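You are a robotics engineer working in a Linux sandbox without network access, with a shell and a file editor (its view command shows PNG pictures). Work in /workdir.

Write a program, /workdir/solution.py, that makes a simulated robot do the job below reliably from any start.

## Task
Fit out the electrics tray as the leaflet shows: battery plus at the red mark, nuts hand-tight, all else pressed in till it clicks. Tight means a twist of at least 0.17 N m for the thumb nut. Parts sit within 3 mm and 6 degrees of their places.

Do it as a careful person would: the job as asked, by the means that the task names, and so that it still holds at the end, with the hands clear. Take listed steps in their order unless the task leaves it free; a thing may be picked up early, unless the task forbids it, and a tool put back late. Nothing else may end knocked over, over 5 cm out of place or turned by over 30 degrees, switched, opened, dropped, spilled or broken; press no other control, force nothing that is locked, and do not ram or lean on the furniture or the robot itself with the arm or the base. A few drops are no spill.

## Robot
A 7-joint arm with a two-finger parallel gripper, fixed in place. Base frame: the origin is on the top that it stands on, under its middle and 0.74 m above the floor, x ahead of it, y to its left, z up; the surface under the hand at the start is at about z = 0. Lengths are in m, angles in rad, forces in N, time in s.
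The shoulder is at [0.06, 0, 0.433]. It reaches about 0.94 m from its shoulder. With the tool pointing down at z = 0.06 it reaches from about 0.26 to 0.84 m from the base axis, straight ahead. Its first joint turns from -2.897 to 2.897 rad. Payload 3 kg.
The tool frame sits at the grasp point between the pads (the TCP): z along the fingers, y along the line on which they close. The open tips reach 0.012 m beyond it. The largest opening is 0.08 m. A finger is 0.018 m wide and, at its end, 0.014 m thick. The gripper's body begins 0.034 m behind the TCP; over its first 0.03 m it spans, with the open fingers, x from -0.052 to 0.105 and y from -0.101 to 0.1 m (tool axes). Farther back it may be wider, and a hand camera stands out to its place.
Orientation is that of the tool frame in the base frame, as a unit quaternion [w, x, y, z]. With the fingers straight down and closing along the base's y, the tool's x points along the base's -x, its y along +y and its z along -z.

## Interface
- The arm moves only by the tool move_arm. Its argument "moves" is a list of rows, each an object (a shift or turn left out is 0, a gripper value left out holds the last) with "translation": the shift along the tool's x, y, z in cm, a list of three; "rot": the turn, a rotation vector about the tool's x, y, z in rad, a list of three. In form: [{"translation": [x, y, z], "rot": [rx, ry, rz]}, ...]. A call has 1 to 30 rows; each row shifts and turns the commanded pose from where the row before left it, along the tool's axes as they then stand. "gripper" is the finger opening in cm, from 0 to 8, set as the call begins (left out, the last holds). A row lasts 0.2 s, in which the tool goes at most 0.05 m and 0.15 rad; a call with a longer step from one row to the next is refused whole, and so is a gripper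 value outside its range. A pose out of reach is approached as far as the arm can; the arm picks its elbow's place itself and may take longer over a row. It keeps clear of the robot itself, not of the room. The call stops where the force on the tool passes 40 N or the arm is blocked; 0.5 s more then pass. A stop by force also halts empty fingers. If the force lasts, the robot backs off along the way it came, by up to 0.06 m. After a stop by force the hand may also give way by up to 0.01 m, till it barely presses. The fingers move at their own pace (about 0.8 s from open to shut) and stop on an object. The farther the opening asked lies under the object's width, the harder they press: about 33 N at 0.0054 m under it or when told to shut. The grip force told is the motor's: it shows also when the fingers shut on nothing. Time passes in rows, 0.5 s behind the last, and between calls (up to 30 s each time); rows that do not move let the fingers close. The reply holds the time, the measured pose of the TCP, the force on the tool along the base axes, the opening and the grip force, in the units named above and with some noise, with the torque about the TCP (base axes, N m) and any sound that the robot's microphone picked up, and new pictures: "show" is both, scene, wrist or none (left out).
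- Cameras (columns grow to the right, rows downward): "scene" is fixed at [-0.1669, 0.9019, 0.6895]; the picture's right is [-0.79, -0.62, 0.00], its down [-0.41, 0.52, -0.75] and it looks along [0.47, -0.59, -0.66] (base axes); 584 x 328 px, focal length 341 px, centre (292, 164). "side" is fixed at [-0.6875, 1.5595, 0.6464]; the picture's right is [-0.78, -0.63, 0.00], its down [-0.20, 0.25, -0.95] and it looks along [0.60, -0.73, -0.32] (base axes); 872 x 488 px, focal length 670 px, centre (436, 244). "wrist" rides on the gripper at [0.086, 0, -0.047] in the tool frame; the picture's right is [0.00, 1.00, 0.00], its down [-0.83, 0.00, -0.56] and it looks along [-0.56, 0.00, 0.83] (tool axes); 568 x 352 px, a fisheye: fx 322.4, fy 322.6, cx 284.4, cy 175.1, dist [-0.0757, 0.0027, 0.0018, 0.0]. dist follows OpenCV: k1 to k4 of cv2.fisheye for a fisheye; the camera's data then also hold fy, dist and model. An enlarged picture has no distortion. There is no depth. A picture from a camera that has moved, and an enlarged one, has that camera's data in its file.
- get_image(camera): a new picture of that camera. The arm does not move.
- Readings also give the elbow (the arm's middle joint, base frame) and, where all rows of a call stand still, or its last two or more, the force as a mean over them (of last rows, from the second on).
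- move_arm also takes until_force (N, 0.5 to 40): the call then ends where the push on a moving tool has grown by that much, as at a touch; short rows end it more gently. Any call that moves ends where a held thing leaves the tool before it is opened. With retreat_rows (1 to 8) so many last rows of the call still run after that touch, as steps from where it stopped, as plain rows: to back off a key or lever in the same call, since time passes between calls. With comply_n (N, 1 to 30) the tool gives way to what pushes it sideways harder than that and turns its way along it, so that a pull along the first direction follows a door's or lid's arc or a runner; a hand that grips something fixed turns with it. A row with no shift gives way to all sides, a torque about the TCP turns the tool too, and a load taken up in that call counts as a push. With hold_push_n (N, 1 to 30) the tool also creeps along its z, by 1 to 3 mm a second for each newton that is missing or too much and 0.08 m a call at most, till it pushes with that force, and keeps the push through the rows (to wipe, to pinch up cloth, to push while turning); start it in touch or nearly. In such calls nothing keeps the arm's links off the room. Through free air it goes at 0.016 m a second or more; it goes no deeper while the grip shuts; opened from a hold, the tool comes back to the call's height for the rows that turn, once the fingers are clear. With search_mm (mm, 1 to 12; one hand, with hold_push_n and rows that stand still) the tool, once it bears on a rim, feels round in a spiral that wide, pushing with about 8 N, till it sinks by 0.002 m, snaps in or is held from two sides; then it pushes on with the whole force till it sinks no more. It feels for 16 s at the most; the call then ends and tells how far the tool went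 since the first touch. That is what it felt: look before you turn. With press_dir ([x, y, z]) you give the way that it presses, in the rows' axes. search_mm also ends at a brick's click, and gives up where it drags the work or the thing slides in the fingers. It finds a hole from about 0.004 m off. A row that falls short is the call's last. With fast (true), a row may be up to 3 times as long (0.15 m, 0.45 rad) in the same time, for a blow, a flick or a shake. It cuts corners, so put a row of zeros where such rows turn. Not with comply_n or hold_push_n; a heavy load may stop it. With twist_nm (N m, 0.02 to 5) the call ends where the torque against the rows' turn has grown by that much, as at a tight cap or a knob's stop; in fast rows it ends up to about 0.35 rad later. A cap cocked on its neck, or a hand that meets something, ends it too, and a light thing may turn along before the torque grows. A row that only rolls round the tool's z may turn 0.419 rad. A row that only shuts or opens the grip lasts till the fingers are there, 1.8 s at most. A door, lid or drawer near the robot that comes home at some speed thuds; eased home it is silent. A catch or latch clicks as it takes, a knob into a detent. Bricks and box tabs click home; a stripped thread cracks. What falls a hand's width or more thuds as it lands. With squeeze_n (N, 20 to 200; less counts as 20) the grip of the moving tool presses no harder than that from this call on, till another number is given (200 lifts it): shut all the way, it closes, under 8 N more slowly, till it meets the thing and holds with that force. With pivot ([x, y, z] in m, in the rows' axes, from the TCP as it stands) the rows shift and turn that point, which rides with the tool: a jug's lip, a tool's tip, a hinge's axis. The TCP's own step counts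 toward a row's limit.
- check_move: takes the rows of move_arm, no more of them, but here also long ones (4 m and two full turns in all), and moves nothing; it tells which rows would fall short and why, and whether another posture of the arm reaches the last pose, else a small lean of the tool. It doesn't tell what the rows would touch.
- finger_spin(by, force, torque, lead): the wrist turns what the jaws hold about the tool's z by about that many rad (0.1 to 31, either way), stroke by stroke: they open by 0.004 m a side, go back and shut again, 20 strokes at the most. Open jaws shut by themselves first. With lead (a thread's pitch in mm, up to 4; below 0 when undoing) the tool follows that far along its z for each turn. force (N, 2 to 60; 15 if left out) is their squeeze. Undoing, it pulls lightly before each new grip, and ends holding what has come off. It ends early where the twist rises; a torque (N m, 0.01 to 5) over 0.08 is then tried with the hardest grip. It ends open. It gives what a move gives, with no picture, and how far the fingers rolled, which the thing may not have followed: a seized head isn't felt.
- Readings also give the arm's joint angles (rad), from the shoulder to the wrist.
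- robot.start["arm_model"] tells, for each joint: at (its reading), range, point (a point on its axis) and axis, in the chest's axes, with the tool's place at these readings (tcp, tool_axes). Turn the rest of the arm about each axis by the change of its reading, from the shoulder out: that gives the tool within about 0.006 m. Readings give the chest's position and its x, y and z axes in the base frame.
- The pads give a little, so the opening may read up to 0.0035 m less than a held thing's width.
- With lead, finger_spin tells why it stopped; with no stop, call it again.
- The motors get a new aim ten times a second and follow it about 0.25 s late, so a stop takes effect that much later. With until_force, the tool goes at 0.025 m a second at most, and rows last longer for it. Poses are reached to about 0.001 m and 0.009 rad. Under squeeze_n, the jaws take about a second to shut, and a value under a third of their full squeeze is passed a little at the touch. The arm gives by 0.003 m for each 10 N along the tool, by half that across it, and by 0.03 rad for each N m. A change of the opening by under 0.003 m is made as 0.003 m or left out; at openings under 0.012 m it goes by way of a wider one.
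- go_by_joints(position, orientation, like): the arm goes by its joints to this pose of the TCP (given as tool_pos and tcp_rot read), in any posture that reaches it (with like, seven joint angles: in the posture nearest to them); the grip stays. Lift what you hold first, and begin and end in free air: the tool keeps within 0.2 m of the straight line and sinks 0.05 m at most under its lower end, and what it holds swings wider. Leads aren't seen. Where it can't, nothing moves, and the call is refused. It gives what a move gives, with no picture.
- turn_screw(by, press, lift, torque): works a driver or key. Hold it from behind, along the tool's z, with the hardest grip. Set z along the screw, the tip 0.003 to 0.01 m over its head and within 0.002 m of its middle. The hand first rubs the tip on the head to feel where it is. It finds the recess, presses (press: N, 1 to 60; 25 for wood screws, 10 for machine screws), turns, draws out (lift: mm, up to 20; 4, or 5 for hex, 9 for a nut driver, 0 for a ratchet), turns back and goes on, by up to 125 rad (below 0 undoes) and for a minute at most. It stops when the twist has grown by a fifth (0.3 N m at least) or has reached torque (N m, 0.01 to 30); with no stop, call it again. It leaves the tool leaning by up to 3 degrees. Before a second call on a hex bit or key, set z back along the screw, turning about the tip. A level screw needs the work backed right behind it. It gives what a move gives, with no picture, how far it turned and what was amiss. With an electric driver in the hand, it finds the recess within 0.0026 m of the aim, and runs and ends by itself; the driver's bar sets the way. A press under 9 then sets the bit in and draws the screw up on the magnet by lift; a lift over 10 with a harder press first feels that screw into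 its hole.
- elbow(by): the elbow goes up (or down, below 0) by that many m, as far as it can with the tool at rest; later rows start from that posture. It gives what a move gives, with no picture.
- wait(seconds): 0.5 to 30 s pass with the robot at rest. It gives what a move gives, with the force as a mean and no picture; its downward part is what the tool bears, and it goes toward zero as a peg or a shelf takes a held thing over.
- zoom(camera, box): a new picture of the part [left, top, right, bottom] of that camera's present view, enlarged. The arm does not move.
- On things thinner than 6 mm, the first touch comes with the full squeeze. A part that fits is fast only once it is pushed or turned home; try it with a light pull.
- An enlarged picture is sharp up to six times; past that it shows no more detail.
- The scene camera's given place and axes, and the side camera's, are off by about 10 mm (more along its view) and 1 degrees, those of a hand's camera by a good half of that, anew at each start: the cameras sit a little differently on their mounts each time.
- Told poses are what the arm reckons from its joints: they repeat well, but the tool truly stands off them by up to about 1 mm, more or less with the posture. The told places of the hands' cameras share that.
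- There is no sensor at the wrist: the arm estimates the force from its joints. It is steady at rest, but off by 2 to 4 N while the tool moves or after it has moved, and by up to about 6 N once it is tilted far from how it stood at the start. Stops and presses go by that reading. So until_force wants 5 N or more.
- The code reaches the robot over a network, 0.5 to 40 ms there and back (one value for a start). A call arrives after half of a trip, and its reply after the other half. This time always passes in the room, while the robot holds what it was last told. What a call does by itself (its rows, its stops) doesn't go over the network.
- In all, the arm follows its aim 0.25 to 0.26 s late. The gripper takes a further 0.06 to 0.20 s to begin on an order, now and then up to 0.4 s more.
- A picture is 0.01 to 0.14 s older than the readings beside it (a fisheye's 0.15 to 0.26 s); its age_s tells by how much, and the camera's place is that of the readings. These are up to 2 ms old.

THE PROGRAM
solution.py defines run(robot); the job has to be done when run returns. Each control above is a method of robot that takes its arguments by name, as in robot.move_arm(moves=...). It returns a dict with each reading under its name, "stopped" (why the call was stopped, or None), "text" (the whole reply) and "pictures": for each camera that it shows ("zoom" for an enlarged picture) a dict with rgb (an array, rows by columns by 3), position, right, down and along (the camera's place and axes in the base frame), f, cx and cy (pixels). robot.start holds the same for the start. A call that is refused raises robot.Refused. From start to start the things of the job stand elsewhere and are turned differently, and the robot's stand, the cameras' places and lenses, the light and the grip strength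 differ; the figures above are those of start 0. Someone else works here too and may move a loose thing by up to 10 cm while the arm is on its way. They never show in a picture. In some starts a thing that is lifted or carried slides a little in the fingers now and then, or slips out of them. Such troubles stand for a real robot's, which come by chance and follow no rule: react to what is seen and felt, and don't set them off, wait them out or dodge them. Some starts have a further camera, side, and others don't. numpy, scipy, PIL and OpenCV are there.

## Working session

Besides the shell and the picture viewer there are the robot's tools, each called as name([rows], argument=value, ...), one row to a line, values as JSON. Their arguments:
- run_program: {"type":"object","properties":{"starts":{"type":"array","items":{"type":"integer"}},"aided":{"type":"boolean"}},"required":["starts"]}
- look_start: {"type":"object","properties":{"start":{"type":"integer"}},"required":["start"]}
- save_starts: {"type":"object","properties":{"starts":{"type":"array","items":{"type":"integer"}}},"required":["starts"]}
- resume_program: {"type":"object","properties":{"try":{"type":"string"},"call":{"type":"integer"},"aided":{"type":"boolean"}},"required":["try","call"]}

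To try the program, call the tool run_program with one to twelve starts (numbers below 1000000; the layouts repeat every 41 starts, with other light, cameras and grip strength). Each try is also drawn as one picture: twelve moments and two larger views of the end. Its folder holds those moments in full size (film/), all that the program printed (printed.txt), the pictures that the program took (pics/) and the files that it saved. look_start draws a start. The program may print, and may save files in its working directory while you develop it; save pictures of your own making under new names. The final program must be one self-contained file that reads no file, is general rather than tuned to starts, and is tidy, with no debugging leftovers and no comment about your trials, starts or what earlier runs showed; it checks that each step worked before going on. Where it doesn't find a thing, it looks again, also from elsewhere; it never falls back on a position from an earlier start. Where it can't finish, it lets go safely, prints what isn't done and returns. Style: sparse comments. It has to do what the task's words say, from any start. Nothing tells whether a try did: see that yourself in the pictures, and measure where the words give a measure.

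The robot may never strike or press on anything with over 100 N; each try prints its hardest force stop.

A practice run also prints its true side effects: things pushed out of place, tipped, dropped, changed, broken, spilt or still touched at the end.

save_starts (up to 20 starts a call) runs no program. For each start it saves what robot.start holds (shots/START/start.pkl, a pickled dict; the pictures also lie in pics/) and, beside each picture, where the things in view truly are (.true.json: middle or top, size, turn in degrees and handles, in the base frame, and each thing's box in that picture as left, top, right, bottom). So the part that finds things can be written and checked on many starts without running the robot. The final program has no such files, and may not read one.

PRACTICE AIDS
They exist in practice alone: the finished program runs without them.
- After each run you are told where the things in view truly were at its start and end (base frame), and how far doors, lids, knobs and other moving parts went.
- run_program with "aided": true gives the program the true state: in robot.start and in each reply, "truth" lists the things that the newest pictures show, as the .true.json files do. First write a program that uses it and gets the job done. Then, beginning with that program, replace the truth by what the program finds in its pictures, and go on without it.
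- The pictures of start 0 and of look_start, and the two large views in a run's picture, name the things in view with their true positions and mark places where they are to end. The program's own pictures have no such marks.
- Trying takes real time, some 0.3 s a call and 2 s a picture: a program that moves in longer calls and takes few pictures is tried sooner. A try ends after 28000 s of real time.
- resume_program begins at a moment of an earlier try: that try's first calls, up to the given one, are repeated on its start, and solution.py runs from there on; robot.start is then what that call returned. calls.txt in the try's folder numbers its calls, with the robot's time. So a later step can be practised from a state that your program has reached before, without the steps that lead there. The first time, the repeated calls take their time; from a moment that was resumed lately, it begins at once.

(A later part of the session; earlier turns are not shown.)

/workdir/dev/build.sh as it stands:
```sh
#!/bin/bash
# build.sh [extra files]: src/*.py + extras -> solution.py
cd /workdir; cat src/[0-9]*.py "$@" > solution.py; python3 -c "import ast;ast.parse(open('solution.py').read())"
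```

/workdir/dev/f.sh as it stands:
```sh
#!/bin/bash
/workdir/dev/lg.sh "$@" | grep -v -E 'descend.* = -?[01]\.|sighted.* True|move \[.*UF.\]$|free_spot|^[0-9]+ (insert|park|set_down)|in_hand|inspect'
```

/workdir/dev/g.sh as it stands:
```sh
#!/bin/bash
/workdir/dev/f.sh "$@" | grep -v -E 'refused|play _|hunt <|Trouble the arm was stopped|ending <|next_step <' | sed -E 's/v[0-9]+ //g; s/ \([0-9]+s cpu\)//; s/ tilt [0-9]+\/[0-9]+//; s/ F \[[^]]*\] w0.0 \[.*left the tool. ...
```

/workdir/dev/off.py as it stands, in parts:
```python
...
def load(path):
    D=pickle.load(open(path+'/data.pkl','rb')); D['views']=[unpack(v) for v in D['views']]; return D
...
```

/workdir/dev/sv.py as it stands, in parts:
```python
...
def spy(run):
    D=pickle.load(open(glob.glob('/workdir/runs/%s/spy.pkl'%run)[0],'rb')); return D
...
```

```bash
cd /workdir; dev/g.sh 050_start160 | awk '{print}' | cut -c1-150 | sed -n 1,175p
```

```text
55 ###### [30 A fuse -8] rss 302
55 next (6.3 30 A fuse P=[237 18.6 23.2]/y-262,t0 floor w19 )
78 next (3.3 30 A fuse P=[-80.3 -148 15.5]/y-89,t45 Slot-98^3 w19 )
97 descend = 6.38
98 = False
110 descend = 8.04
111 = False
120 descend = 8.07
121 = False
139 locate ([-16.4 -147.2 2.5] z-0.72,0.7,-0.0 0.86 R) ERR[-0.4 -0.2 -0.5]
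139 next (5.9 30 A fuse P=[-22.7 -141.1 16.1]/y-224,t30 Slot-78^5 w19 )
171 locate ([-77.4 -48.5 33.7] z0.43,-0.01,0.9 0.89 R) ERR[0.6 0.5 -0.3]
171 next (2.0 30 A fuse P=[-75.9 -48.6 51.6]/y-180,t-20 Seat-8^0 w19 )
190 drive = -0.93
195 ###### [20 A fuse -28] rss 302
195 next (6.9 20 A fuse P=[287.9 95.6 25.6]/y-128,t-35 Slot-98^6 w19 )
201 sighted 20 A fuse False ([282.6 88.4 11.9] z0.6,0.8,-0.0 0.73 R) ERR[0.6 0.4 -0.1] HIDDEN moved 0.7
201 = False
208 locate ([282.5 88.7 11.2] z0.62,0.78,-0.0 0.87 R) ERR[0.5 0.7 -0.8]
208 next (7.3 20 A fuse P=[288 95.5 25.4]/y-128,t-35 Slot-98^5 w19 )
245 locate ([-97.8 -50.3 34.2] z0.43,-0.0,0.9 0.85 R) ERR[0.2 0.7 0.2]
245 next (1.7 20 A fuse P=[-96.3 -50.3 52.4]/y-180,t-25 Seat-28^0 w19 )
269 drive = -0.10
274 ###### [10 A fuse -48] rss 302
274 next (12.3 10 A fuse P=[245.2 131.5 27.9]/y30,t17 drag->[257.5 124 27.9]/y46,t17 w0 )
281 locate ([254.1 133.2 11.4] z-0.95,-0.32,-0.0 0.92 R) ERR[0.1 0.2 -0.6]
281 next (12.1 10 A fuse P=[245.2 131.7 28.1]/y30,t17 drag->[260.3 127.3 28.1]/y13,t17 w0 )
281 slide (12.1 10 A fuse P=[245.2 131.7 28.1]/y30,t17 drag->[260.3 127.3 28.1]/y13,t17 w0 )
301 locate ([271 128.8 11.2] z-1.0,-0.09,-0.0 0.87 R) ERR[0 -0.2 -0.8]
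301 next (11.0 10 A fuse P=[263.5 128.4 25.7]/y-90,t0 drag->[261.7 123.3 25.7]/y-73,t0 w0 )
301 slide (11.0 10 A fuse P=[263.5 128.4 25.7]/y-90,t0 drag->[261.7 123.3 25.7]/y-73,t0 w0 )
321 locate ([269.2 126.5 11.3] z-0.94,-0.35,-0.0 0.92 R) ERR[0.2 0.5 -0.7]
321 next (7.0 10 A fuse P=[265.9 125.3 23.1]/y-159,t0 floor w19 )
329 descend 4.00 = 10.59
343 !pick Trouble the fingers met something beside the 10 A fuse
343 next (0.7 10 A fuse P=[291.1 123.9 36.7]/y46,t0 Seat-48^0 w19 )
353 move [290.1 123.8 57.9] DROP
354 !pick Trouble the 10 A fuse slipped from the fingers
367 seek 10 A fuse ([291 124 19.7] z0.08,-0.12,0.99 0.87 free) 0s
373 locate ([268.6 126.5 10.9] z-0.93,-0.36,0.0 0.89 R) ERR[-0.4 0.5 -1.1]
373 next (6.9 10 A fuse P=[265.3 125.2 22.7]/y21,t0 floor w19 )
398 next (3.3 10 A fuse P=[-80 -147.7 15.5]/y-89,t45 Slot-98^3 w19 )
427 locate ([-97.4 -48.6 33.7] z0.43,-0.0,0.9 0.90 R) ERR[0.6 0.4 -0.3]
427 next (1.8 10 A fuse P=[-95.9 -48.6 51.9]/y-180,t-25 Seat-48^0 w19 )
446 move [-54.8 -47.3 50.5] F [-2.4 -5.5 18] w17.9 ['heard: snap']
446 drive = -0.90
451 ###### [15 A fuse -68] rss 302
451 next (11.5 15 A fuse P=[233.2 135.2 25.5]/y59,t0 drag->[251.4 131.7 25.5]/y-251,t0 w0 )
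458 locate ([234.2 131 11.6] z-0.97,-0.25,-0.0 0.91 R) ERR[0.2 0 -0.4]
458 next (9.6 15 A fuse P=[235.8 135.1 28.3]/y-180,t17 drag->[258.2 122.6 28.3]/y83,t17 w0 )
458 slide (9.6 15 A fuse P=[235.8 135.1 28.3]/y-180,t17 drag->[258.2 122.6 28.3]/y83,t17 w0 )
478 locate ([254.9 125.4 11.5] z-0.28,0.96,-0.0 0.95 R) ERR[-0.1 0.4 -0.5]
478 next (4.7 15 A fuse P=[252.5 133.7 24.7]/y-253,t35 Slot-98^6 w19 )
510 locate ([-97.4 -48.8 33.7] z0.43,-0.0,0.9 0.82 R) ERR[0.6 0.2 -0.3]
510 next (1.8 15 A fuse P=[-95.9 -48.8 51.9]/y-180,t-25 Seat-68^0 w19 )
532 drive = -0.64
537 ###### [10 A fuse -88] rss 302
544 locate ([291 124.2 20.1] z0.1,-0.1,0.99 0.84 free) ERR[0 0.2 0.1]
544 next (1.4 10 A fuse P=[290.1 119.8 36.3]/y-133,t8 Seat-88^0 w19 )
557 move [291.4 119.1 58] DROP
558 !pick Trouble the 10 A fuse slipped from the fingers
571 seek 10 A fuse ([291.1 123.9 19.6] z0.13,-0.09,0.99 0.92 free) 0s
577 locate ([291 123.9 19.5] z0.13,-0.11,0.98 0.94 free) ERR[0 -0.1 -0.5]
577 next (1.9 10 A fuse P=[297.2 126 36.3]/y45,t9 Seat-88^0 w19 )
587 move [296.6 125.3 58.6] DROP
588 !pick Trouble the 10 A fuse slipped from the fingers
601 seek 10 A fuse ([290.9 124.2 20.4] 0.92 free) 0s
607 locate ([290.6 124.2 20.2] 0.94 free) ERR[0.6 0.2 0.2]
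607 next (1.7 10 A fuse P=[286.4 117.5 37.6]/y46,t5 Seat-88^0 w19 )
620 move [286.7 117.1 59.7] DROP
621 !pick Trouble the 10 A fuse slipped from the fingers
634 seek 10 A fuse ([290.9 124.3 20.6] 0.92 free) 0s
640 locate ([290.6 124.1 20.5] 0.94 free) ERR[0.6 0.1 0.5]
640 next (2.1 10 A fuse P=[296.9 128.5 37.7]/y-134,t4 Seat-88^0 w19 )
653 move [297 129 60.5] DROP
654 !pick Trouble the 10 A fuse slipped from the fingers
667 seek 10 A fuse ([290.6 124.4 20.6] 0.94 free) 0s
673 locate ([290.5 124.3 20.4] 0.94 free) ERR[0.5 0.3 -0.6]
673 next (3.1 10 A fuse P=[290.9 124.3 35]/y-223,t-5 Seat-88^0 w5 )
683 move [291.1 123.7 57.8] DROP
684 !pick Trouble the 10 A fuse slipped from the fingers
697 seek 10 A fuse ([290.3 124.7 21.1] 0.94 R) 0s
697 next (3.0 10 A fuse P=[290.3 124.7 34.4]/y-44,t0 Seat-88^0 w5 )
708 go_b [289.7 127.1 124.7] DROP
709 ###### [5 A fuse -108] rss 302
721 seek 10 A fuse ([287.2 124.4 21] z-0.14,0.14,0.98 0.83 free) 0s
721 next (9.9 5 A fuse P=[165.9 -85.4 25.4]/y-191,t30 floor w19 )
732 !pick Trouble the fingers missed the 5 A fuse
740 locate ([168.4 -80.1 11.7] z-0.22,-0.98,-0.0 0.91 R) ERR[-1.6 4.9 -0.3]
740 next (9.6 5 A fuse P=[165.6 -79.4 24.6]/y-12,t-25 floor w19 )
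767 next (3.1 5 A fuse P=[-182.9 -87.1 24.3]/y-112,t50 Slot-98^3 w19 )
795 locate ([-97.4 -48.7 33.8] z0.43,-0.01,0.9 0.87 R) ERR[-1.4 2.3 -0.2]
795 next (1.8 5 A fuse P=[-95.8 -48.7 52]/y-180,t-25 Seat-108^0 w19 )
817 drive = -0.78
822 ###### [10 A fuse -88] rss 302
830 locate ([287.4 125.8 18.9] 0.79 R) ERR[-4.6 6.8 -2.1]
830 next (0.7 10 A fuse P=[287.4 125.8 36.2]/y39,t0 Seat-88^0 w19 )
840 move [288.8 125 59.5] DROP
841 !pick Trouble the 10 A fuse slipped from the fingers
854 seek 10 A fuse ([289.7 125.2 21.6] z-0.14,0.11,0.98 0.90 free) 0s
860 locate ([289.6 124.9 21.6] z-0.12,0.11,0.99 0.93 free) ERR[-3.4 6.9 0.6]
860 next (1.3 10 A fuse P=[285 124.2 38.1]/y-136,t9 Seat-88^0 w19 )
873 move [286.2 124.9 59.8] DROP
874 !pick Trouble the 10 A fuse slipped from the fingers
887 seek 10 A fuse ([290.4 124.3 22.5] z-0.11,0.11,0.99 0.82 free) 0s
893 locate ([289.8 124.8 21.2] z-0.07,0.08,0.99 0.91 free) ERR[-3.2 6.8 0.2]
893 next (2.7 10 A fuse P=[292.7 130 36.7]/y-134,t5 Seat-88^0 w19 )
903 move [292.7 130.3 59.3] DROP
904 !pick Trouble the 10 A fuse slipped from the fingers
917 seek 10 A fuse ([291.6 123.1 22.3] 0.83 R) 1s
917 next (2.3 10 A fuse P=[295.6 127.1 37.5]/y45,t0 Seat-88^0 w19 )
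929 move [293.7 127.8 60] DROP
930 !pick Trouble the 10 A fuse slipped from the fingers
941 seek 10 A fuse ([290.7 124.6 21.1] 0.88 R) 0s
941 next (3.0 10 A fuse P=[290.7 124.6 34.3]/y-223,t0 Seat-88^0 w5 )
950 descend 9.24 = 12.96
964 sighted flasher False ([342.4 111.6 22.7] z0.2,0.98,0.0 0.04 R) moved 2.0
970 locate ([338.1 114.1 23.2] z0.26,0.97,-0.0 0.13 R)
970 sighted regulator False ([239 86.4 29.9] 0.34 R) ERR[-23 7.4 0.9] moved 2.2
976 locate ([258.8 87.6 28.7] z0.76,0.16,0.63 0.76 free) ERR[-3.2 8.6 -0.3]
976 !pick Trouble the fingers met something beside the 10 A fuse
988 seek flasher ([302.4 88.3 23.1] z0.12,-0.99,-0.0 0.20 R) 6s
1026 seek flasher ([191 52 22] z-1.0,-0.01,-0.0 0.31 R) 24s
1100 seek flasher ([604.5 96.5 14.5] z-0.03,1.0,0.0 0.59 R) 71s
1106 locate ([290.5 124.2 22.1] 0.90 R) ERR[-3.5 8.2 1.1]
1106 next (3.3 10 A fuse P=[286.5 120.1 37.4]/y-133,t0 Seat-88^0 w19 )
1116 move [287 121.2 59.1] DROP
1117 !pick Trouble the 10 A fuse slipped from the fingers
1130 seek 10 A fuse ([290.5 124.6 21.3] 0.88 R) 0s
1130 next (3.9 10 A fuse P=[285.2 119.2 38]/y45,t-10 Seat-88^0 w19 )
1141 move [285.9 118.9 60] DROP
1142 !pick Trouble the 10 A fuse slipped from the fingers
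1153 seek 10 A fuse ([289.9 125.3 21.5] 0.86 R) 0s
1153 next (4.9 10 A fuse P=[288.6 123.9 39.5]/y47,t25 Seat-88^0 w19 )
1163 move [288.5 123.1 62.3] DROP
1164 !pick Trouble the 10 A fuse slipped from the fingers
1177 seek 10 A fuse ([289.9 125.2 22.3] z-0.11,0.11,0.99 0.88 free) 0s
1183 locate ([289.9 125.3 22.3] z-0.1,0.11,0.99 0.93 free) ERR[-4.1 9.3 0.3]
1183 next (4.8 10 A fuse P=[279.7 135.4 35.1]/y-44,t-10 Seat-88^0 w5 )
1197 move [281.8 136.8 57.4] DROP
1198 !pick Trouble the 10 A fuse slipped from the fingers
1211 seek 10 A fuse ([290.4 125 22.6] 0.85 R) 0s
1211 next (4.8 10 A fuse P=[295.9 130.3 38.2]/y-135,t-20 Seat-88^0 w19 )
1224 move [297.3 130.3 59.6] DROP
1225 !pick Trouble the 10 A fuse slipped from the fingers
1238 seek 10 A fuse ([289.9 124.8 22.3] z-0.15,0.15,0.98 0.86 free) 0s
1244 locate ([289.6 125 22.8] z-0.12,0.12,0.99 0.92 free) ERR[-3.4 9 -0.2]
1244 next (5.0 10 A fuse P=[279.7 135.6 35.6]/y-226,t10 Seat-88^0 w5 )
1254 move [280.4 135.9 57.2] DROP
1255 !pick Trouble the 10 A fuse slipped from the fingers
1268 seek 10 A fuse ([290 125 22.1] z-0.09,0.07,0.99 0.93 free) 0s
1274 locate ([290 125.1 21.4] 0.87 R) ERR[-4 9.1 -1.6]
1274 next (5.3 10 A fuse P=[291.3 126.5 39.4]/y-134,t25 Seat-88^0 w19 )
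1288 move [290.1 126.5 62.3] DROP
1289 !pick Trouble the 10 A fuse slipped from the fingers
```

```bash
cd /workdir; grep -n -E "^ *(54[0-9]|55[0-9]) " runs/050_start160/log.txt | cut -c1-200; cd dev; OV=0 SZ=400 COLS=4 python3 - <<'E'
from sv import *
D=spy('050_start160')
for i,(d,m) in enumerate(D['views']):
    if m and 536<m['n']<580 or m and m['n']>1260: print(i,m['n'])
E
```

```text
304: 541  693  view 75 (568, 568) drift [-0.3 -0.6  0.1] tool [280.7 124.2 117.4]/y-180,t-5
305: 544  698  view 76 (568, 568) drift [ 0.8 -0.   0.1] tool [296.1 115.3 117.3]/y-59,t-5
306: 544  698  locate <10 A fuse [290.6 123.9  19.8]> _ = Find([291.  124.2  20.1] z[0.1, -0.1, 0.99] 0.84 free) ERR[0.  0.2 0.1] tilt 8/10 
307: 544  698 next_step <10 A fuse [291.  124.2  20.1]> [10 A fuse -88] = Plan(1.4 10 A fuse P=[290.1 119.8  36.3]/y-133,t8 Seat-88^0 w19 ) 
308: 544  698 pick Plan(1.4 10 A fuse P=[290.1 119.8  36.3]/y-133,t8 Seat-88^0 w19 )
309: 548  703  view 77 (568, 568) drift [ 0.4 -0.5  0.2] tool [289.8 119.4  76.9]/y-133,t8
310: 548  703  sighted 10 A fuse True Find([291.5 124.3  20.1] z[0.1, -0.1, 0.99] 0.89 R) ERR[0.5 0.3 0.1] tilt 8/10  moved 0.5
311: 554  710  descend [290.5 119.9  36.3]/y-133,t-8 [0. 0. 1.] 11.40 = -0.45 
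312: 556  712  . move [290.2 119.5  36.3] F [-0.1 -1.1  2.5] w17.9 ['stopped in row 3: UF']
313: 557  713  . move [291.4 119.1  58. ] F [ 0.7 -2.8  0.1] w0.0 ['stopped in row 3: the held thing left the tool']
314: 558  714 !pick Trouble the 10 A fuse slipped from the fingers
315: 558  714 recover 
316: 558  714 hunt <10 A fuse None>
74 537
75 541
76 544
77 548
78 565
79 571
80 574
81 577
181 1262
182 1268
183 1271
184 1274
185 1279
```

```bash
cd /workdir/dev; OV=0 SZ=400 COLS=3 python3 sv.py 050_start160 75 76 77 183 184 185; cd ..; dev/g.sh 050_start160 1 60 | head; grep -E "^ *(32[0-9]|33[0-9]|34[0-9]|35[0-9]) " runs/050_start160/log.txt | cut -c1-200 | grep -E 'move|descend'
```

```text
55 ###### [30 A fuse -8] rss 302
55 next (6.3 30 A fuse P=[237 18.6 23.2]/y-262,t0 floor w19 )
 326  436  sighted 10 A fuse True Find([268.7 126.5  11.3] z[-0.94, -0.35, -0.0] 0.87 R) ERR[-0.3  0.5 -0.7] tilt 90/90  moved 0.5
 329  439   . move [265.2 126.1  33.7] F [ 0.  -1.3  0.9] w22.0 ['stopped in row 1: UF']
 329  439  descend [265.2 125.8  23.1]/y-159,t0 [0. 0. 1.] 4.00 = 10.59 
 343  450  sighted flasher True Find([341.4 112.6  23.1] z[0.19, 0.98, -0.0] 0.77 R)   moved 1.0
 343  450  sighted regulator True Find([239.1  84.1  27.7] z[-0.0, 0.0, 1.0] 0.81 R) ERR[ 0.1  0.1 -0.3] tilt 0/0  moved 0.6
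 343  450  sighted relay True Find([183.7  86.4  20.9] z[0.98, -0.22, 0.0] 0.80 R) ERR[ 0.7  0.4 -0.1] tilt 89/90  moved 0.2
 343  450  sighted relay True Find([299.9  11.4  28.7] z[-0.0, 0.0, 1.0] 0.72 R) ERR[-0.1  0.4  0.7] tilt 0/2  moved 2.1
 343  450  sighted 15 A fuse True Find([234.2 130.9  11.3] z[-0.97, -0.25, -0.0] 0.94 R) ERR[ 0.2 -0.1 -0.7] tilt 90/90  moved 0.2
 343  450  sighted 10 A fuse True Find([291.1 123.9  19.4] z[0.0, -0.0, 1.0] 0.80 R) ERR[ 1.1 -0.1 -0.6] tilt 0/7  moved 0.2
 347  454  sighted 10 A fuse True Find([290.  123.8  19.4] z[0.0, -0.0, 1.0] 0.87 R) ERR[ 0.  -0.2 -0.6] tilt 0/7  moved 2.3
 350  459  descend [290.  123.8  36.7]/y39,t0 [0. 0. 1.] 5.21 = 0.90 
 352  462  . move [289.8 124.5  36.9] F [-0.1 -1.8  1.7] w18.0 ['stopped in row 3: UF']
 353  462  . move [290.1 123.8  57.9] F [ 0.1 -1.1  0.1] w0.0 ['stopped in row 3: the held thing left the tool']
```

View /workdir/viz/a.png

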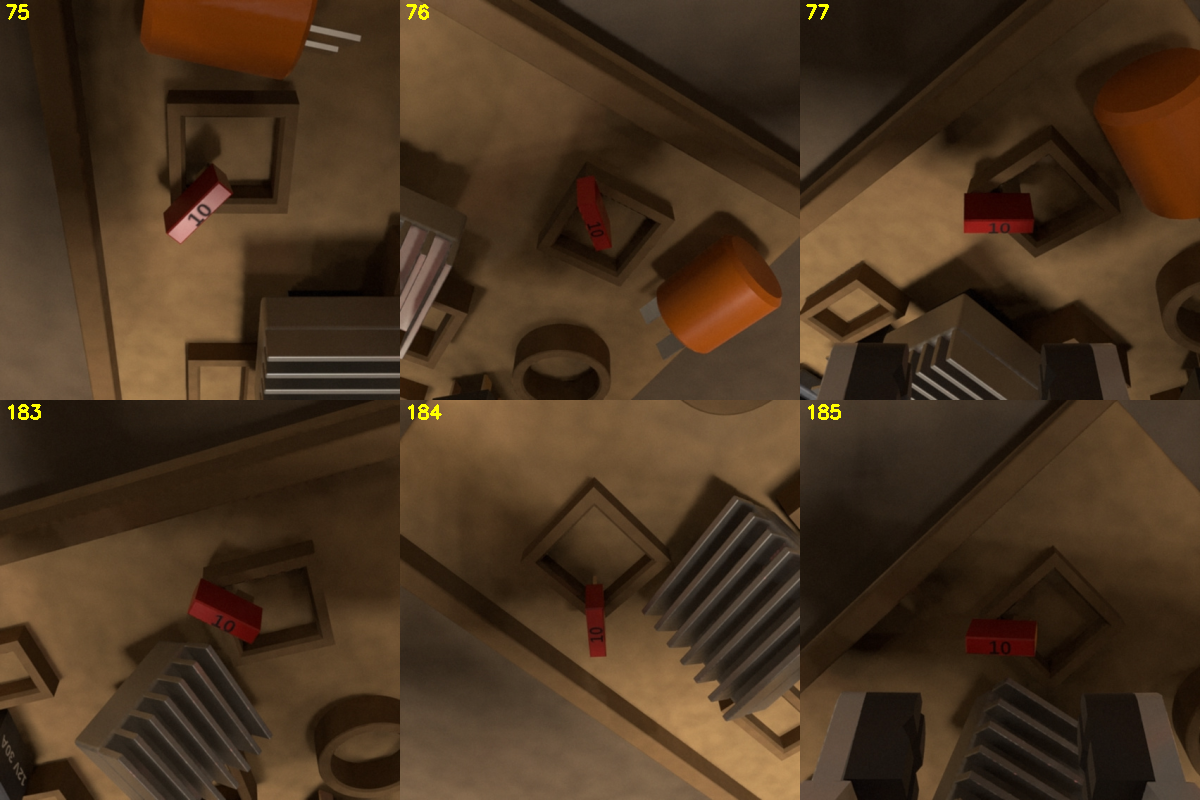

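save_starts(starts=[78,119,201])

```text
shots/78: start.pkl, pics/000_scene.true.json, pics/000_wrist.true.json, pics/000_side.true.json
shots/119: start.pkl, pics/000_scene.true.json, pics/000_wrist.true.json, pics/000_side.true.json
shots/201: start.pkl, pics/000_scene.true.json, pics/000_wrist.true.json, pics/000_side.true.json
```

```bash
cd /workdir; ls shots | tr '\n' ' '; python3 - <<'E'
import json,glob
for s in (37,78,119,201):
    for f in sorted(glob.glob('shots/%d/pics/*.true.json'%s)):
        d=json.load(open(f)); d=d if isinstance(d,list) else d.get('things',d)
        for t in d:
            if 'ten amp' in t['name']: print(s,f[-22:],t['centre'],t.get('tilt'),t.get('yaw',t.get('turned')))
E
dev/g.sh 032_start37 | grep -E '10 A' | head -20
```

```text
0 1 10 11 119 12 13 14 15 16 17 18 19 2 20 201 21 22 23 24 25 26 27 28 29 3 30 31 32 33 34 35 36 37 38 39 4 40 41 42 43 5 6 7 78 8 82 83 9 37 cs/000_scene.true.json [0.418, 0.126, 0.012] 90 -75.0
37 cs/000_scene.true.json [0.409, 0.089, 0.02] 1 136.0
37 ics/000_side.true.json [0.418, 0.126, 0.012] 90 -75.0
37 ics/000_side.true.json [0.409, 0.089, 0.02] 1 136.0
37 cs/000_wrist.true.json [0.418, 0.126, 0.012] 90 -75.0
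37 cs/000_wrist.true.json [0.409, 0.089, 0.02] 1 136.0
78 cs/000_scene.true.json [0.418, 0.126, 0.012] 90 -75.0
78 cs/000_scene.true.json [0.409, 0.089, 0.02] 1 136.0
78 ics/000_side.true.json [0.418, 0.126, 0.012] 90 -75.0
78 ics/000_side.true.json [0.409, 0.089, 0.02] 1 136.0
78 cs/000_wrist.true.json [0.418, 0.126, 0.012] 90 -75.0
78 cs/000_wrist.true.json [0.409, 0.089, 0.02] 1 136.0
119 cs/000_scene.true.json [0.418, 0.126, 0.012] 90 -75.0
119 cs/000_scene.true.json [0.409, 0.089, 0.02] 1 136.0
119 ics/000_side.true.json [0.418, 0.126, 0.012] 90 -75.0
119 ics/000_side.true.json [0.409, 0.089, 0.02] 1 136.0
119 cs/000_wrist.true.json [0.418, 0.126, 0.012] 90 -75.0
119 cs/000_wrist.true.json [0.409, 0.089, 0.02] 1 136.0
201 cs/000_scene.true.json [0.418, 0.126, 0.012] 90 -75.0
201 cs/000_scene.true.json [0.409, 0.089, 0.02] 1 136.0
201 ics/000_side.true.json [0.418, 0.126, 0.012] 90 -75.0
201 ics/000_side.true.json [0.409, 0.089, 0.02] 1 136.0
201 cs/000_wrist.true.json [0.418, 0.126, 0.012] 90 -75.0
201 cs/000_wrist.true.json [0.409, 0.089, 0.02] 1 136.0awk: fatal: cannot open file `/workdir/runs/032_start37/log.txt' for reading: No such file or directory
```

```bash
cd /workdir/dev; cat resume.py; cat x_drag.py | head -40; cd ..; dev/g.sh 050_start156 | grep -n '######' | cut -c1-80
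```

```text
# resume.py run call [experiment.py] : builds solution.py that goes on from that call
import sys,pickle,base64,os,glob,zlib,numpy as np
run,call=sys.argv[1],int(sys.argv[2])
D=pickle.load(open('/workdir/runs/%s/spy.pkl'%run,'rb'))
st=dict([s for s in D['states'] if s['n']<=call+int(os.environ.get('SLACK',0))][-1]); st['call']=call
print('state of call',st['n'],'next',[s['n'] for s in D['states'] if s['n']>call][:2])
if st['n']<call:
    ms=[m for v,m in D['views'] if st['n']<m['n']<=call+int(os.environ.get('SLACK',0))]
    if ms:
        m=ms[-1]; st['world']=m['world']; st['held']=None
        if m.get('held'): st['held']=([i for i,w in enumerate(m['world']) if w[1] is None and w[0]==m['held'][0]][0],m.get('G2',m['held'][1]))
st['lens']=dict(st['lens']); st['lens']['rgb']=np.zeros_like(st['lens']['rgb'])
open('/tmp/state.py','w').write('\nimport pickle,base64,zlib\nSTATE=pickle.loads(zlib.decompress(base64.b64decode(%r)))\n'%base64.b64encode(zlib.compress(pickle.dumps(st))))
os.system('/workdir/dev/build.sh /tmp/state.py %s dev/spy.py'%' '.join(os.path.abspath(a) for a in sys.argv[3:]))

def HOOK(S,log):
    def work(F):
        F.prepare(); arm=F.arm
        c=[p for p in F.parts if p.kind in FUSES.values() and p.T is not None and abs(p.T[2,0])>0.95]
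        def room(p): return F.around(p).distance(p.kind.middle(p.T)+UP*5).min()
        c=[p for p in c if room(p)>28 and F.strain(pose(p.kind.middle(p.T)+UP*15,tool(np.arctan2(*(p.kind.middle(p.T)-arm.base[:3,3])[1::-1]))))<1]
        c.sort(key=lambda p:-room(p))
        on=[[p for p in c if (p.T[2,3]>8)==b][:1] for b in (True,False)]
        trials=[(0,0,3,15,0),(0,0,8,-15,0),(0,0,20,15,0),(0,0,-6,-15,0),(0,0,8,0,.6),(.25,0,8,15,0),(.25,0,8,-15,0),(.15,1,6,15,0),(0,2,6,-15,0)]
        for p in on[0]+on[1]:
          for tilt,mode,force,far,turn in trials:
            try:
                if not p.sure or p is not F.inspected: F.inspect(p)
                if p.T is None: F.hunt(p); F.inspect(p)
                if abs(p.T[2,0])<0.9: log('NOT LYING'); break
                T0=p.T; body=p.kind.middle(T0); top=body[2]+2.4
                d=unit(T0[:3,1]*(1,1,0)); 
                best=None
                for s in (1,-1):
                    R=tool(np.arctan2(s*d[1],s*d[0]),tilt)
                    st=F.strain(pose(body+UP*15,R))
                    if best is None or st<best[0]: best=(st,R)
                R=best[1]; low=min([R@np.array([x,0,TIP]) for x in(-9,9)],key=lambda v:v[2]) if tilt else R@np.array([0,0,TIP])
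                h=unit((R@np.array([0,0,TIP])-low)*(1,1,0)) if tilt else unit(R[:,0]*(1,1,0))
                at=body*(1,1,0)+UP*top
                if mode==1: at=at-h*(9.5+3)-UP*0.4
                if mode==2: at=at+h*12
                P=pose(at-low,R)
                arm.grip(0); F.hover(P); short=F.descend(P,gap=4,past=3)
                a=arm.T
                goal=pose(arm.goal[:3,3]+h*far,rot(2,turn)@arm.goal[:3,:3])
                if force>0:
                    rows=[{}]*3+arm.rows(goal,2.5,0.06)
                    r=F.robot.move_arm(moves=rows,hold_push_n=force,press_dir=(-arm.T[2,:3]).tolist()); arm.read(r); arm.aim=arm.told
                else:
                    arm.nudge(-UP*0.5); rows=arm.rows(shifted(goal,-UP*0.5),2.5,0.06); r=F.robot.move_arm(moves=rows); arm.read(r); arm.aim=arm.told
                b=arm.T; F.withdraw()
                F.note(p,shifted(T0,(b-a)[:3,3]*(.6,.6,0)),False); F.inspect(p)
                if p.T is None: log('RESULT lost'); continue
1:60 ###### [30 A fuse -8] rss 312
9:155 ###### [20 A fuse -28] rss 312
21:257 ###### [10 A fuse -48] rss 312
30:354 ###### [15 A fuse -68] rss 312
44:536 ###### [10 A fuse -88] rss 330
57:655 ###### [5 A fuse -108] rss 330
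87:903 ###### [fuse cover -58] rss 330
109:1063 ###### [relay -100] rss 330
114:1105 ###### [relay -35] rss 330
126:1253 ###### [flasher 30] rss 369
132:1338 ###### [regulator 95] rss 1549
137:1386 ###### [ignition unit 95] rss 1549
151:1503 ###### [battery -45] rss 1549
154:1532 ###### [bar -45] rss 1549
157:1555 ###### [thumb nut -115] rss 1549
```

```bash
cd /workdir; dev/g.sh 050_start156 1555 2000 | cut -c1-150 | head -110
```

```text
1555 ###### [thumb nut -115] rss 1549
1562 locate ([-236.6 42.8 16.4] 0.69 R) ERR[0.4 -0.2 -0.6]
1566 locate ([-237.2 42.6 15.8] 0.72 R) ERR[-0.2 -0.4 -1.2]
1566 next (0.6 thumb nut P=[-237.2 42.6 22.5]/y3,t0 Seat-115^0 w24 )
1588 drive = 9.27
1599 drive = 9.48
1600 move [-112.9 67.6 132.6] F [1.7 -1.4 1.8] w23.9 ['the tool went since the first touch: [0.0029, -0.0012, -0.011]', 'r1: it sa
1605 next (0.5 thumb nut P=[-111.5 68.5 134.2]/y-210,t0 Seat-115^0 w24 )
1628 drive = 9.57
1637 drive = 9.21
1638 move [-112.2 67.5 133.7] F [1.8 -1.6 0] w23.9 ['the tool went since the first touch: [0.0029, -0.0016, -0.0112]', 'r1: it san
1643 next (0.5 thumb nut P=[-111.5 68.5 134.2]/y-209,t0 Seat-115^0 w24 )
1666 drive = 9.26
1675 drive = 9.34
1676 move [-112.4 67.3 133] F [2.8 -1.2 0.1] w23.9 ['the tool went since the first touch: [0.0023, -0.0018, -0.011]', 'r1: it sank
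1681 next (0.5 thumb nut P=[-111.5 68.3 134.2]/y-211,t0 Seat-115^0 w24 )
1698 drive = 9.74
1707 drive = 9.31
1708 move [-112.6 67.3 134.5] F [2.2 -1.3 -1.3] w23.9 ['the tool went since the first touch: [0.0025, -0.0016, -0.0111]', 'r1: it 
1713 next (0.5 thumb nut P=[-111.7 68.3 134.2]/y-211,t0 Seat-115^0 w24 )
1723 move [-111.9 68.1 156.5] DROP
1724 !pick Trouble the thumb nut slipped from the fingers
1734 seek thumb nut ([-96.9 59.5 127.8] z0.02,0.9,0.43 0.57 free) 5s
1740 locate ([-358.6 -56.2 16.5] 0.77 R) ERR[0.4 -0.2 -0.5]
1740 next (0.5 thumb nut P=[-358.6 -56.2 29.3]/y-176,t0 Seat-115^0 w24 )
1758 drive = 12.93
1767 drive = 12.73
1768 move [-113 67.6 154.5] F [6.1 -1.9 7.1] w23.9 ['the tool went since the first touch: [0.0007, -0.003, -0.0005]']
1778 drive = 12.67
1786 drive = 12.41
1787 move [-114.9 68.6 153.5] F [-2.4 1.4 6.1] w23.7 ['the tool went since the first touch: [0.0029, 0.0002, -0.0006]']
1788 = False
1797 drive = 13.63
1807 drive = 13.97
1808 move [-112.1 67.8 151.5] F [2.3 1.5 4.9] w23.7 ['the tool went since the first touch: [0.0023, -0.0028, -0.0034]']
1812 = False
1823 next (1.7 thumb nut P=[-120.1 -140.1 23.3]/y-82,t0 Seat-115^0 w24 )
1845 drive = 13.31
1855 drive = 14.07
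1856 move [-110.7 64.6 158.1] F [3.8 -1.7 7.6] w23.7 ['the tool went since the first touch: [0.0012, -0.0026, -0.0005]']
1865 drive = 13.89
1873 drive = 13.64
1874 move [-114.2 66.8 157] F [-0.3 2.5 10] w23.7 ['the tool went since the first touch: [0.0031, -0.0004, -0.0007]']
1875 = False
1884 drive = 13.09
1894 drive = 13.33
1895 move [-115.1 71 155.6] F [-0.4 2.6 5.8] w23.7 ['the tool went since the first touch: [0.0032, -0.0003, -0.0005]']
1905 drive = 13.32
1915 drive = 13.11
1916 move [-112.2 67.7 155.6] F [2.2 -1.2 7] w23.7 ['the tool went since the first touch: [0.0008, -0.0034, -0.0002]']
1917 = False
1928 next (2.4 thumb nut P=[-100.6 -140 12.7]/y90,t0 Seat-115^0 w24 )
1950 drive = 12.70
1960 drive = 12.44
1961 move [-112.6 69.6 147] F [-1 2.7 5.9] w23.9 ['the tool went since the first touch: [0.0035, -0.0022, 0.0003]']
1971 drive = 12.94
1981 drive = 12.53
1982 move [-113.6 66.7 146.4] F [0.6 -0.5 5.7] w23.9 ['the tool went since the first touch: [0.0013, 0.0006, 0.0]']
1983 = False
1992 drive = 13.91
2000 drive = 14.17
```

```bash
cd /workdir; awk '$1>=1562 && $1<=1745' runs/050_start156/log.txt | cut -c1-260 | grep -v -E "UF'\]|ending" | head -70; grep -n -E "ERR" runs/050_start156/log.txt | grep -E "battery|bar" | cut -c1-200 | tail -8
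```

```text
1562 2070  view 205 (568, 568) drift [0.7 0.6 0.3] tool [-244.2   48.2  110.9]/y-210,t-5
1562 2070  locate <thumb nut [-236.9   43.1   16.9]> _ = Find([-236.6   42.8   16.4] z[0.0, 0.0, 1.0] 0.69 R) ERR[ 0.4 -0.2 -0.6] tilt 0/0 
1566 2076  view 206 (568, 568) drift [0.5 0.4 0.4] tool [-217.7   53.   108.7]/y28,t2
1566 2076  locate <thumb nut [-236.9   43.1   16.9]> _ = Find([-237.2   42.6   15.8] z[-0.0, 0.0, 1.0] 0.72 R) ERR[-0.2 -0.4 -1.2] tilt 0/0 
1566 2076 next_step <thumb nut [-237.2   42.6   15.8]> [thumb nut -115] = Plan(0.6 thumb nut P=[-237.2   42.6   22.5]/y3,t0 Seat-115^0 w24 ) 
1566 2076 pick Plan(0.6 thumb nut P=[-237.2   42.6   22.5]/y3,t0 Seat-115^0 w24 )
1571 2089  view 207 (568, 568) drift [0.8 0.4 0.7] tool [-236.7   42.7   62.3]/y3,t0
1571 2089  sighted thumb nut True Find([-236.7   42.4   15.8] z[-0.0, 0.0, 1.0] 0.81 R) ERR[ 0.3 -0.6 -1.2] tilt 0/0  moved 0.6
1577 2096  descend [-236.7   42.4   22.5]/y3,t0 [0. 0. 1.] 13.79 = -0.06 
1580 2100 = True 
1580 2100 insert [-115.   67.  120.]/y-210,t180 [thumb nut -115]
1584 2107  view 208 (568, 568) drift [ 0.4  0.4 -0.1] tool [-115.5   67.3  156.3]/y-209,t0
1584 2107  in_hand 1.43 shift [-1.6 -1.6  0.2] turn [-0.4 -0.9  0. ] w23.9 ERR[-1.4  0.7 -1.6] tilt 0/0
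1588 2112  drive [-114.2   64.6  134.4]/y-209,t1 [thumb nut -115] = 9.27 
1592 2115  view 209 (568, 568) drift [-0.2  0.5 -0.1] tool [-114.5   64.5  157.1]/y-209,t0
1592 2115  in_hand 1.51 shift [-0.2  0.1 -0.3] turn [0.2 0.1 0. ] w23.9 ERR[-2.6 -0.  -1.5] tilt 0/1
1599 2122  drive [-113.9   64.6  134.1]/y-209,t0 [thumb nut -115] = 9.48 
1600 2126  . move [-112.9   67.6  132.6] F [ 1.7 -1.4  1.8] w23.9 ['the tool went since the first touch: [0.0029, -0.0012, -0.011]', 'stopped in row 1: it sank and bears again, or is held from two sides']
1601 2127  release [-114.    70.1  120. ]/y-210,t180
1605 2130  view 210 (568, 568) drift [ 0.3  0.3 -0.2] tool [-112.9   67.1  168.7]/y-209,t0
1605 2130  sighted  True Find([-111.5   68.5  127.5] z[-0.0, 0.0, 1.0] 0.83 R) ERR[ 0.5 -1.5  0.5] tilt 0/0  moved 3.1
1605 2130 = True 
1605 2130 next_step <thumb nut [-111.5   68.5  127.5]> [thumb nut -115] = Plan(0.5 thumb nut P=[-111.5   68.5  134.2]/y-210,t0 Seat-115^0 w24 ) 
1605 2130 pick Plan(0.5 thumb nut P=[-111.5   68.5  134.2]/y-210,t0 Seat-115^0 w24 )
1609 2134  view 211 (568, 568) drift [ 0.6  0.3 -0.2] tool [-111.4   68.2  173.4]/y-210,t0
1609 2134  sighted thumb nut True Find([-111.5   68.6  127.5] z[-0.0, 0.0, 1.0] 0.85 R) ERR[ 0.5 -1.4  0.5] tilt 0/0  moved 0.1
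1615 2141  descend [-111.5   68.6  134.2]/y-210,t0 [0. 0. 1.] 13.79 = -0.35 
1618 2145 = True 
1618 2145 insert [-115.   67.  120.]/y-210,t180 [thumb nut -115]
1621 2146  view 212 (568, 568) drift [ 0.4  0.4 -0. ] tool [-114.6   68.   157.2]/y-209,t0
1621 2146  in_hand 1.39 shift [-1.6 -1.5  1.5] turn [-0.3  0.1  0. ] w23.9 ERR[-0.5  0.3 -1.6] tilt 0/0
1628 2154  drive [-114.1   64.7  135.3]/y-209,t0 [thumb nut -115] = 9.57 
1632 2156  view 213 (568, 568) drift [ 0.3  0.5 -0. ] tool [-114.1   64.3  157.7]/y-209,t0
1632 2156  in_hand 1.47 shift [-0.4 -0.   0.3] turn [ 0.4 -0.9  0.1] w23.9 ERR[-1.3 -0.1 -2.3] tilt 1/1
1637 2162  drive [-113.8   64.5  135.6]/y-209,t0 [thumb nut -115] = 9.21 
1638 2167  . move [-112.2   67.5  133.7] F [ 1.8 -1.6  0. ] w23.9 ['the tool went since the first touch: [0.0029, -0.0016, -0.0112]', 'stopped in row 1: it sank and bears again, or is held from two sides']
1639 2167  release [-113.4   70.   120. ]/y-210,t180
1643 2171  view 214 (568, 568) drift [ 0.4  0.1 -0.3] tool [-112.    66.6  169.7]/y-209,t0
1643 2171  sighted  True Find([-111.5   68.5  127.5] z[-0.0, 0.0, 1.0] 0.85 R) ERR[ 0.5 -1.5  0.5] tilt 0/0  moved 2.5
1643 2171 = True 
1643 2171 next_step <thumb nut [-111.5   68.5  127.5]> [thumb nut -115] = Plan(0.5 thumb nut P=[-111.5   68.5  134.2]/y-209,t0 Seat-115^0 w24 ) 
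1643 2171 pick Plan(0.5 thumb nut P=[-111.5   68.5  134.2]/y-209,t0 Seat-115^0 w24 )
1647 2175  view 215 (568, 568) drift [0.7 0.4 0. ] tool [-111.4   68.8  174.3]/y-209,t0
1647 2175  sighted thumb nut True Find([-111.5   68.6  127.5] z[-0.0, 0.0, 1.0] 0.85 R) ERR[ 0.5 -1.4  0.5] tilt 0/0  moved 0.7
1653 2182  descend [-111.5   68.6  134.2]/y-209,t0 [0. 0. 1.] 13.79 = -0.76 
1656 2185 = True 
1656 2185 insert [-115.   67.  120.]/y-210,t180 [thumb nut -115]
1659 2187  view 216 (568, 568) drift [ 0.2  0.2 -0.1] tool [-114.4   68.4  156.5]/y-210,t0
1659 2187  in_hand 1.38 shift [-1.8 -1.8  1.5] turn [-0.2 -0.9  0.1] w23.9 ERR[-1.4 -0.  -2. ] tilt 0/0
1666 2194  drive [-114.2   64.4  135. ]/y-209,t0 [thumb nut -115] = 9.26 
1670 2197  view 217 (568, 568) drift [ 0.4  0.4 -0.2] tool [-114.    64.6  158.3]/y-209,t0
1670 2197  in_hand 1.52 shift [ 0.   0.3 -0.2] turn [-0.1  0.4  0.1] w23.9 ERR[-1.  -0.1 -2.1] tilt 0/1
1675 2202  drive [-114.    64.7  134.8]/y-209,t0 [thumb nut -115] = 9.34 
1676 2206  . move [-112.4   67.3  133. ] F [ 2.8 -1.2  0.1] w23.9 ['the tool went since the first touch: [0.0023, -0.0018, -0.011]', 'stopped in row 1: it sank and bears again, or is held from two sides']
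1677 2207  release [-113.4   69.7  120. ]/y-210,t180
1681 2210  view 218 (568, 568) drift [ 0.6  0.4 -0.1] tool [-112.2   67.1  169.7]/y-209,t0
1681 2210  sighted  True Find([-111.5   68.3  127.5] z[-0.0, 0.0, 1.0] 0.84 R) ERR[ 0.5 -1.7  0.5] tilt 0/0  moved 2.5
1681 2210 = True 
1681 2210 next_step <thumb nut [-111.5   68.3  127.5]> [thumb nut -115] = Plan(0.5 thumb nut P=[-111.5   68.3  134.2]/y-211,t0 Seat-115^0 w24 ) 
1681 2210 pick Plan(0.5 thumb nut P=[-111.5   68.3  134.2]/y-211,t0 Seat-115^0 w24 )
1685 2214  view 219 (568, 568) drift [ 0.2  0.3 -0.2] tool [-112.4   68.   174. ]/y-211,t0
1685 2214  sighted thumb nut True Find([-111.8   68.4  127.5] z[-0.0, 0.0, 1.0] 0.84 R) ERR[ 0.2 -1.6  0.5] tilt 0/0  moved 0.4
1688 2220  descend [-111.8   68.4  134.2]/y-211,t0 [0. 0. 1.] 13.79 = 0.16 
1691 2224 = True 
1691 2224 insert [-115.   67.  120.]/y-210,t180 [thumb nut -115]
1694 2226  view 220 (568, 568) drift [ 0.3  0.3 -0.4] tool [-114.7   67.   157.9]/y-210,t0
1694 2226  in_hand 1.38 shift [-1.7 -1.8  1.3] turn [-0.5  0.6  0. ] w23.9 ERR[-0.3 -0.6 -1.3] tilt 0/0
1698 2231  drive [-114.4   64.5  135.7]/y-210,t0 [thumb nut -115] = 9.74 
1702 2234  view 221 (568, 568) drift [ 0.2  0.5 -0.2] tool [-114.2   65.4  159.1]/y-209,t0
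1702 2234  in_hand 1.47 shift [-0.5  0.3  0.6] turn [-0.  -0.2 -0. ] w23.9 ERR[-1.4 -0.1 -1.7] tilt 0/1
411: 700  958  sighted bar True Find([-174.   -69.5   14.7] z[0.0, -0.0, 1.0] 0.81 R) ERR[-1.  -2.5 -0.3] tilt 0/0  moved 2.7
441: 745 1013  sighted bar True Find([-174.   -69.6   14.7] z[0.0, -0.0, 1.0] 0.82 R) ERR[-1.  -2.6 -0.3] tilt 0/0  moved 0.1
456: 771 1044  sighted bar True Find([-174.6  -69.6   14.6] z[0.0, -0.0, 1.0] 0.79 R) ERR[-1.6 -2.6 -0.4] tilt 0/0  moved 0.7
473: 798 1073  sighted bar True Find([-174.   -69.6   14.6] z[0.0, -0.0, 1.0] 0.83 R) ERR[-1.  -2.6 -0.4] tilt 0/0  moved 0.7
896:1508 1999  sighted battery True Find([-265.4  109.8   56. ] z[0.0, -0.0, 1.0] 0.85 R) ERR[ 0.6 -0.2  0. ] tilt 0/0  moved 0.4
912:1537 2035  sighted bar True Find([-174.2  -66.8   14.6] z[0.0, -0.0, 1.0] 0.78 R) ERR[-0.2  0.2 -0.4] tilt 0/0  moved 2.8
```

```bash
cd /workdir; for s in 154 156 157; do echo == $s; grep -n -E "passed|40 N|blocked|backed" runs/050_start$s/log.txt | cut -c1-240 | head; done; grep -E "view [0-9]+ " runs/050_start156/log.txt | awk '$1<1560' | sed -E 's/\(.*\) //; s/ +/ /g' | awk -F'drift' '{print $1 $2}' | python3 -c "
import sys,re
for l in sys.stdin:
    m=re.findall(r'\[([^\]]*)\]',l); d=list(map(float,m[0].split())); t=list(map(float,m[1].split()))
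    if max(map(abs,d[:2]))>1.2: print(l.strip())
" | head -60
```

```text
== 154
290: 515  689  . move [157.   37.1  26. ] F [-1.1 -0.6 -1.4] w0.0 ['stopped in row 22: the force on the tool passed its limit at 40 N (the readings are from after the stop)']
302: 536  726  . move [156.1  55.7  26.3] F [-1.5 -0.6 -0.1] w0.0 ['stopped in row 12: the force on the tool passed its limit at 40 N (the readings are from after the stop)']
313: 554  750  . move [156.8  76.9  26.4] F [ 0.1 -0.6  0.5] w0.0 ['stopped in row 13: the force on the tool passed its limit at 40 N (the readings are from after the stop)']
== 156
90: 170  237  . move [223.   73.2  27.5] F [ 0.3 -0.1  1.4] w0.0 ['stopped in row 12: the force on the tool passed its limit at 40 N (the readings are from after the stop)']
== 157
652:1192 1851   . move [ -5.9  43.5 124.5] F [-3.2  0.6  1.5] w15.0 ['heard: snap', 'stopped in row 10: the force on the tool passed its limit at 40 N (the readings are from after the stop)']
547 768 view 78  [1.3 0.5 0.4] tool [301.8 18.2 63.8]/y-80,t-5
808 1088 view 118  [-0.2 1.5 0.1] tool [ -89.2 -139.6 53.7]/y22,t4
896 1208 view 127  [-0.8 -1.3 -0. ] tool [-109.5 -49.2 86.3]/y-180,t-4
1007 1349 view 144  [-1.4 -1.1 0.1] tool [-106.4 -47.5 126.7]/y-181,t40
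1264 1695 view 173  [1.5 0.2 0.9] tool [374.9 99. 73.5]/y13,t0
1328 1782 view 178  [-1.3 0.5 0.8] tool [28.8 2.6 85.8]/y60,t0
1349 1811 view 182  [1.3 1.1 0.7] tool [299.9 114.6 90.1]/y-89,t0
1391 1859 view 186  [1.3 0.8 0.7] tool [175.4 161.8 98.5]/y-96,t7
1405 1875 view 187  [1.5 0.3 0. ] tool [95.6 43.1 90.8]/y-89,t7
1416 1884 view 188  [1.5 0.4 0.1] tool [94.6 44.3 91.9]/y-89,t6
1429 1900 view 189  [1.6 0.8 0.3] tool [ 99.1 43.8 115.8]/y-90,t7
1438 1913 view 190  [1.3 1. 0.5] tool [ 94.8 58.3 140.7]/y-60,t0
```

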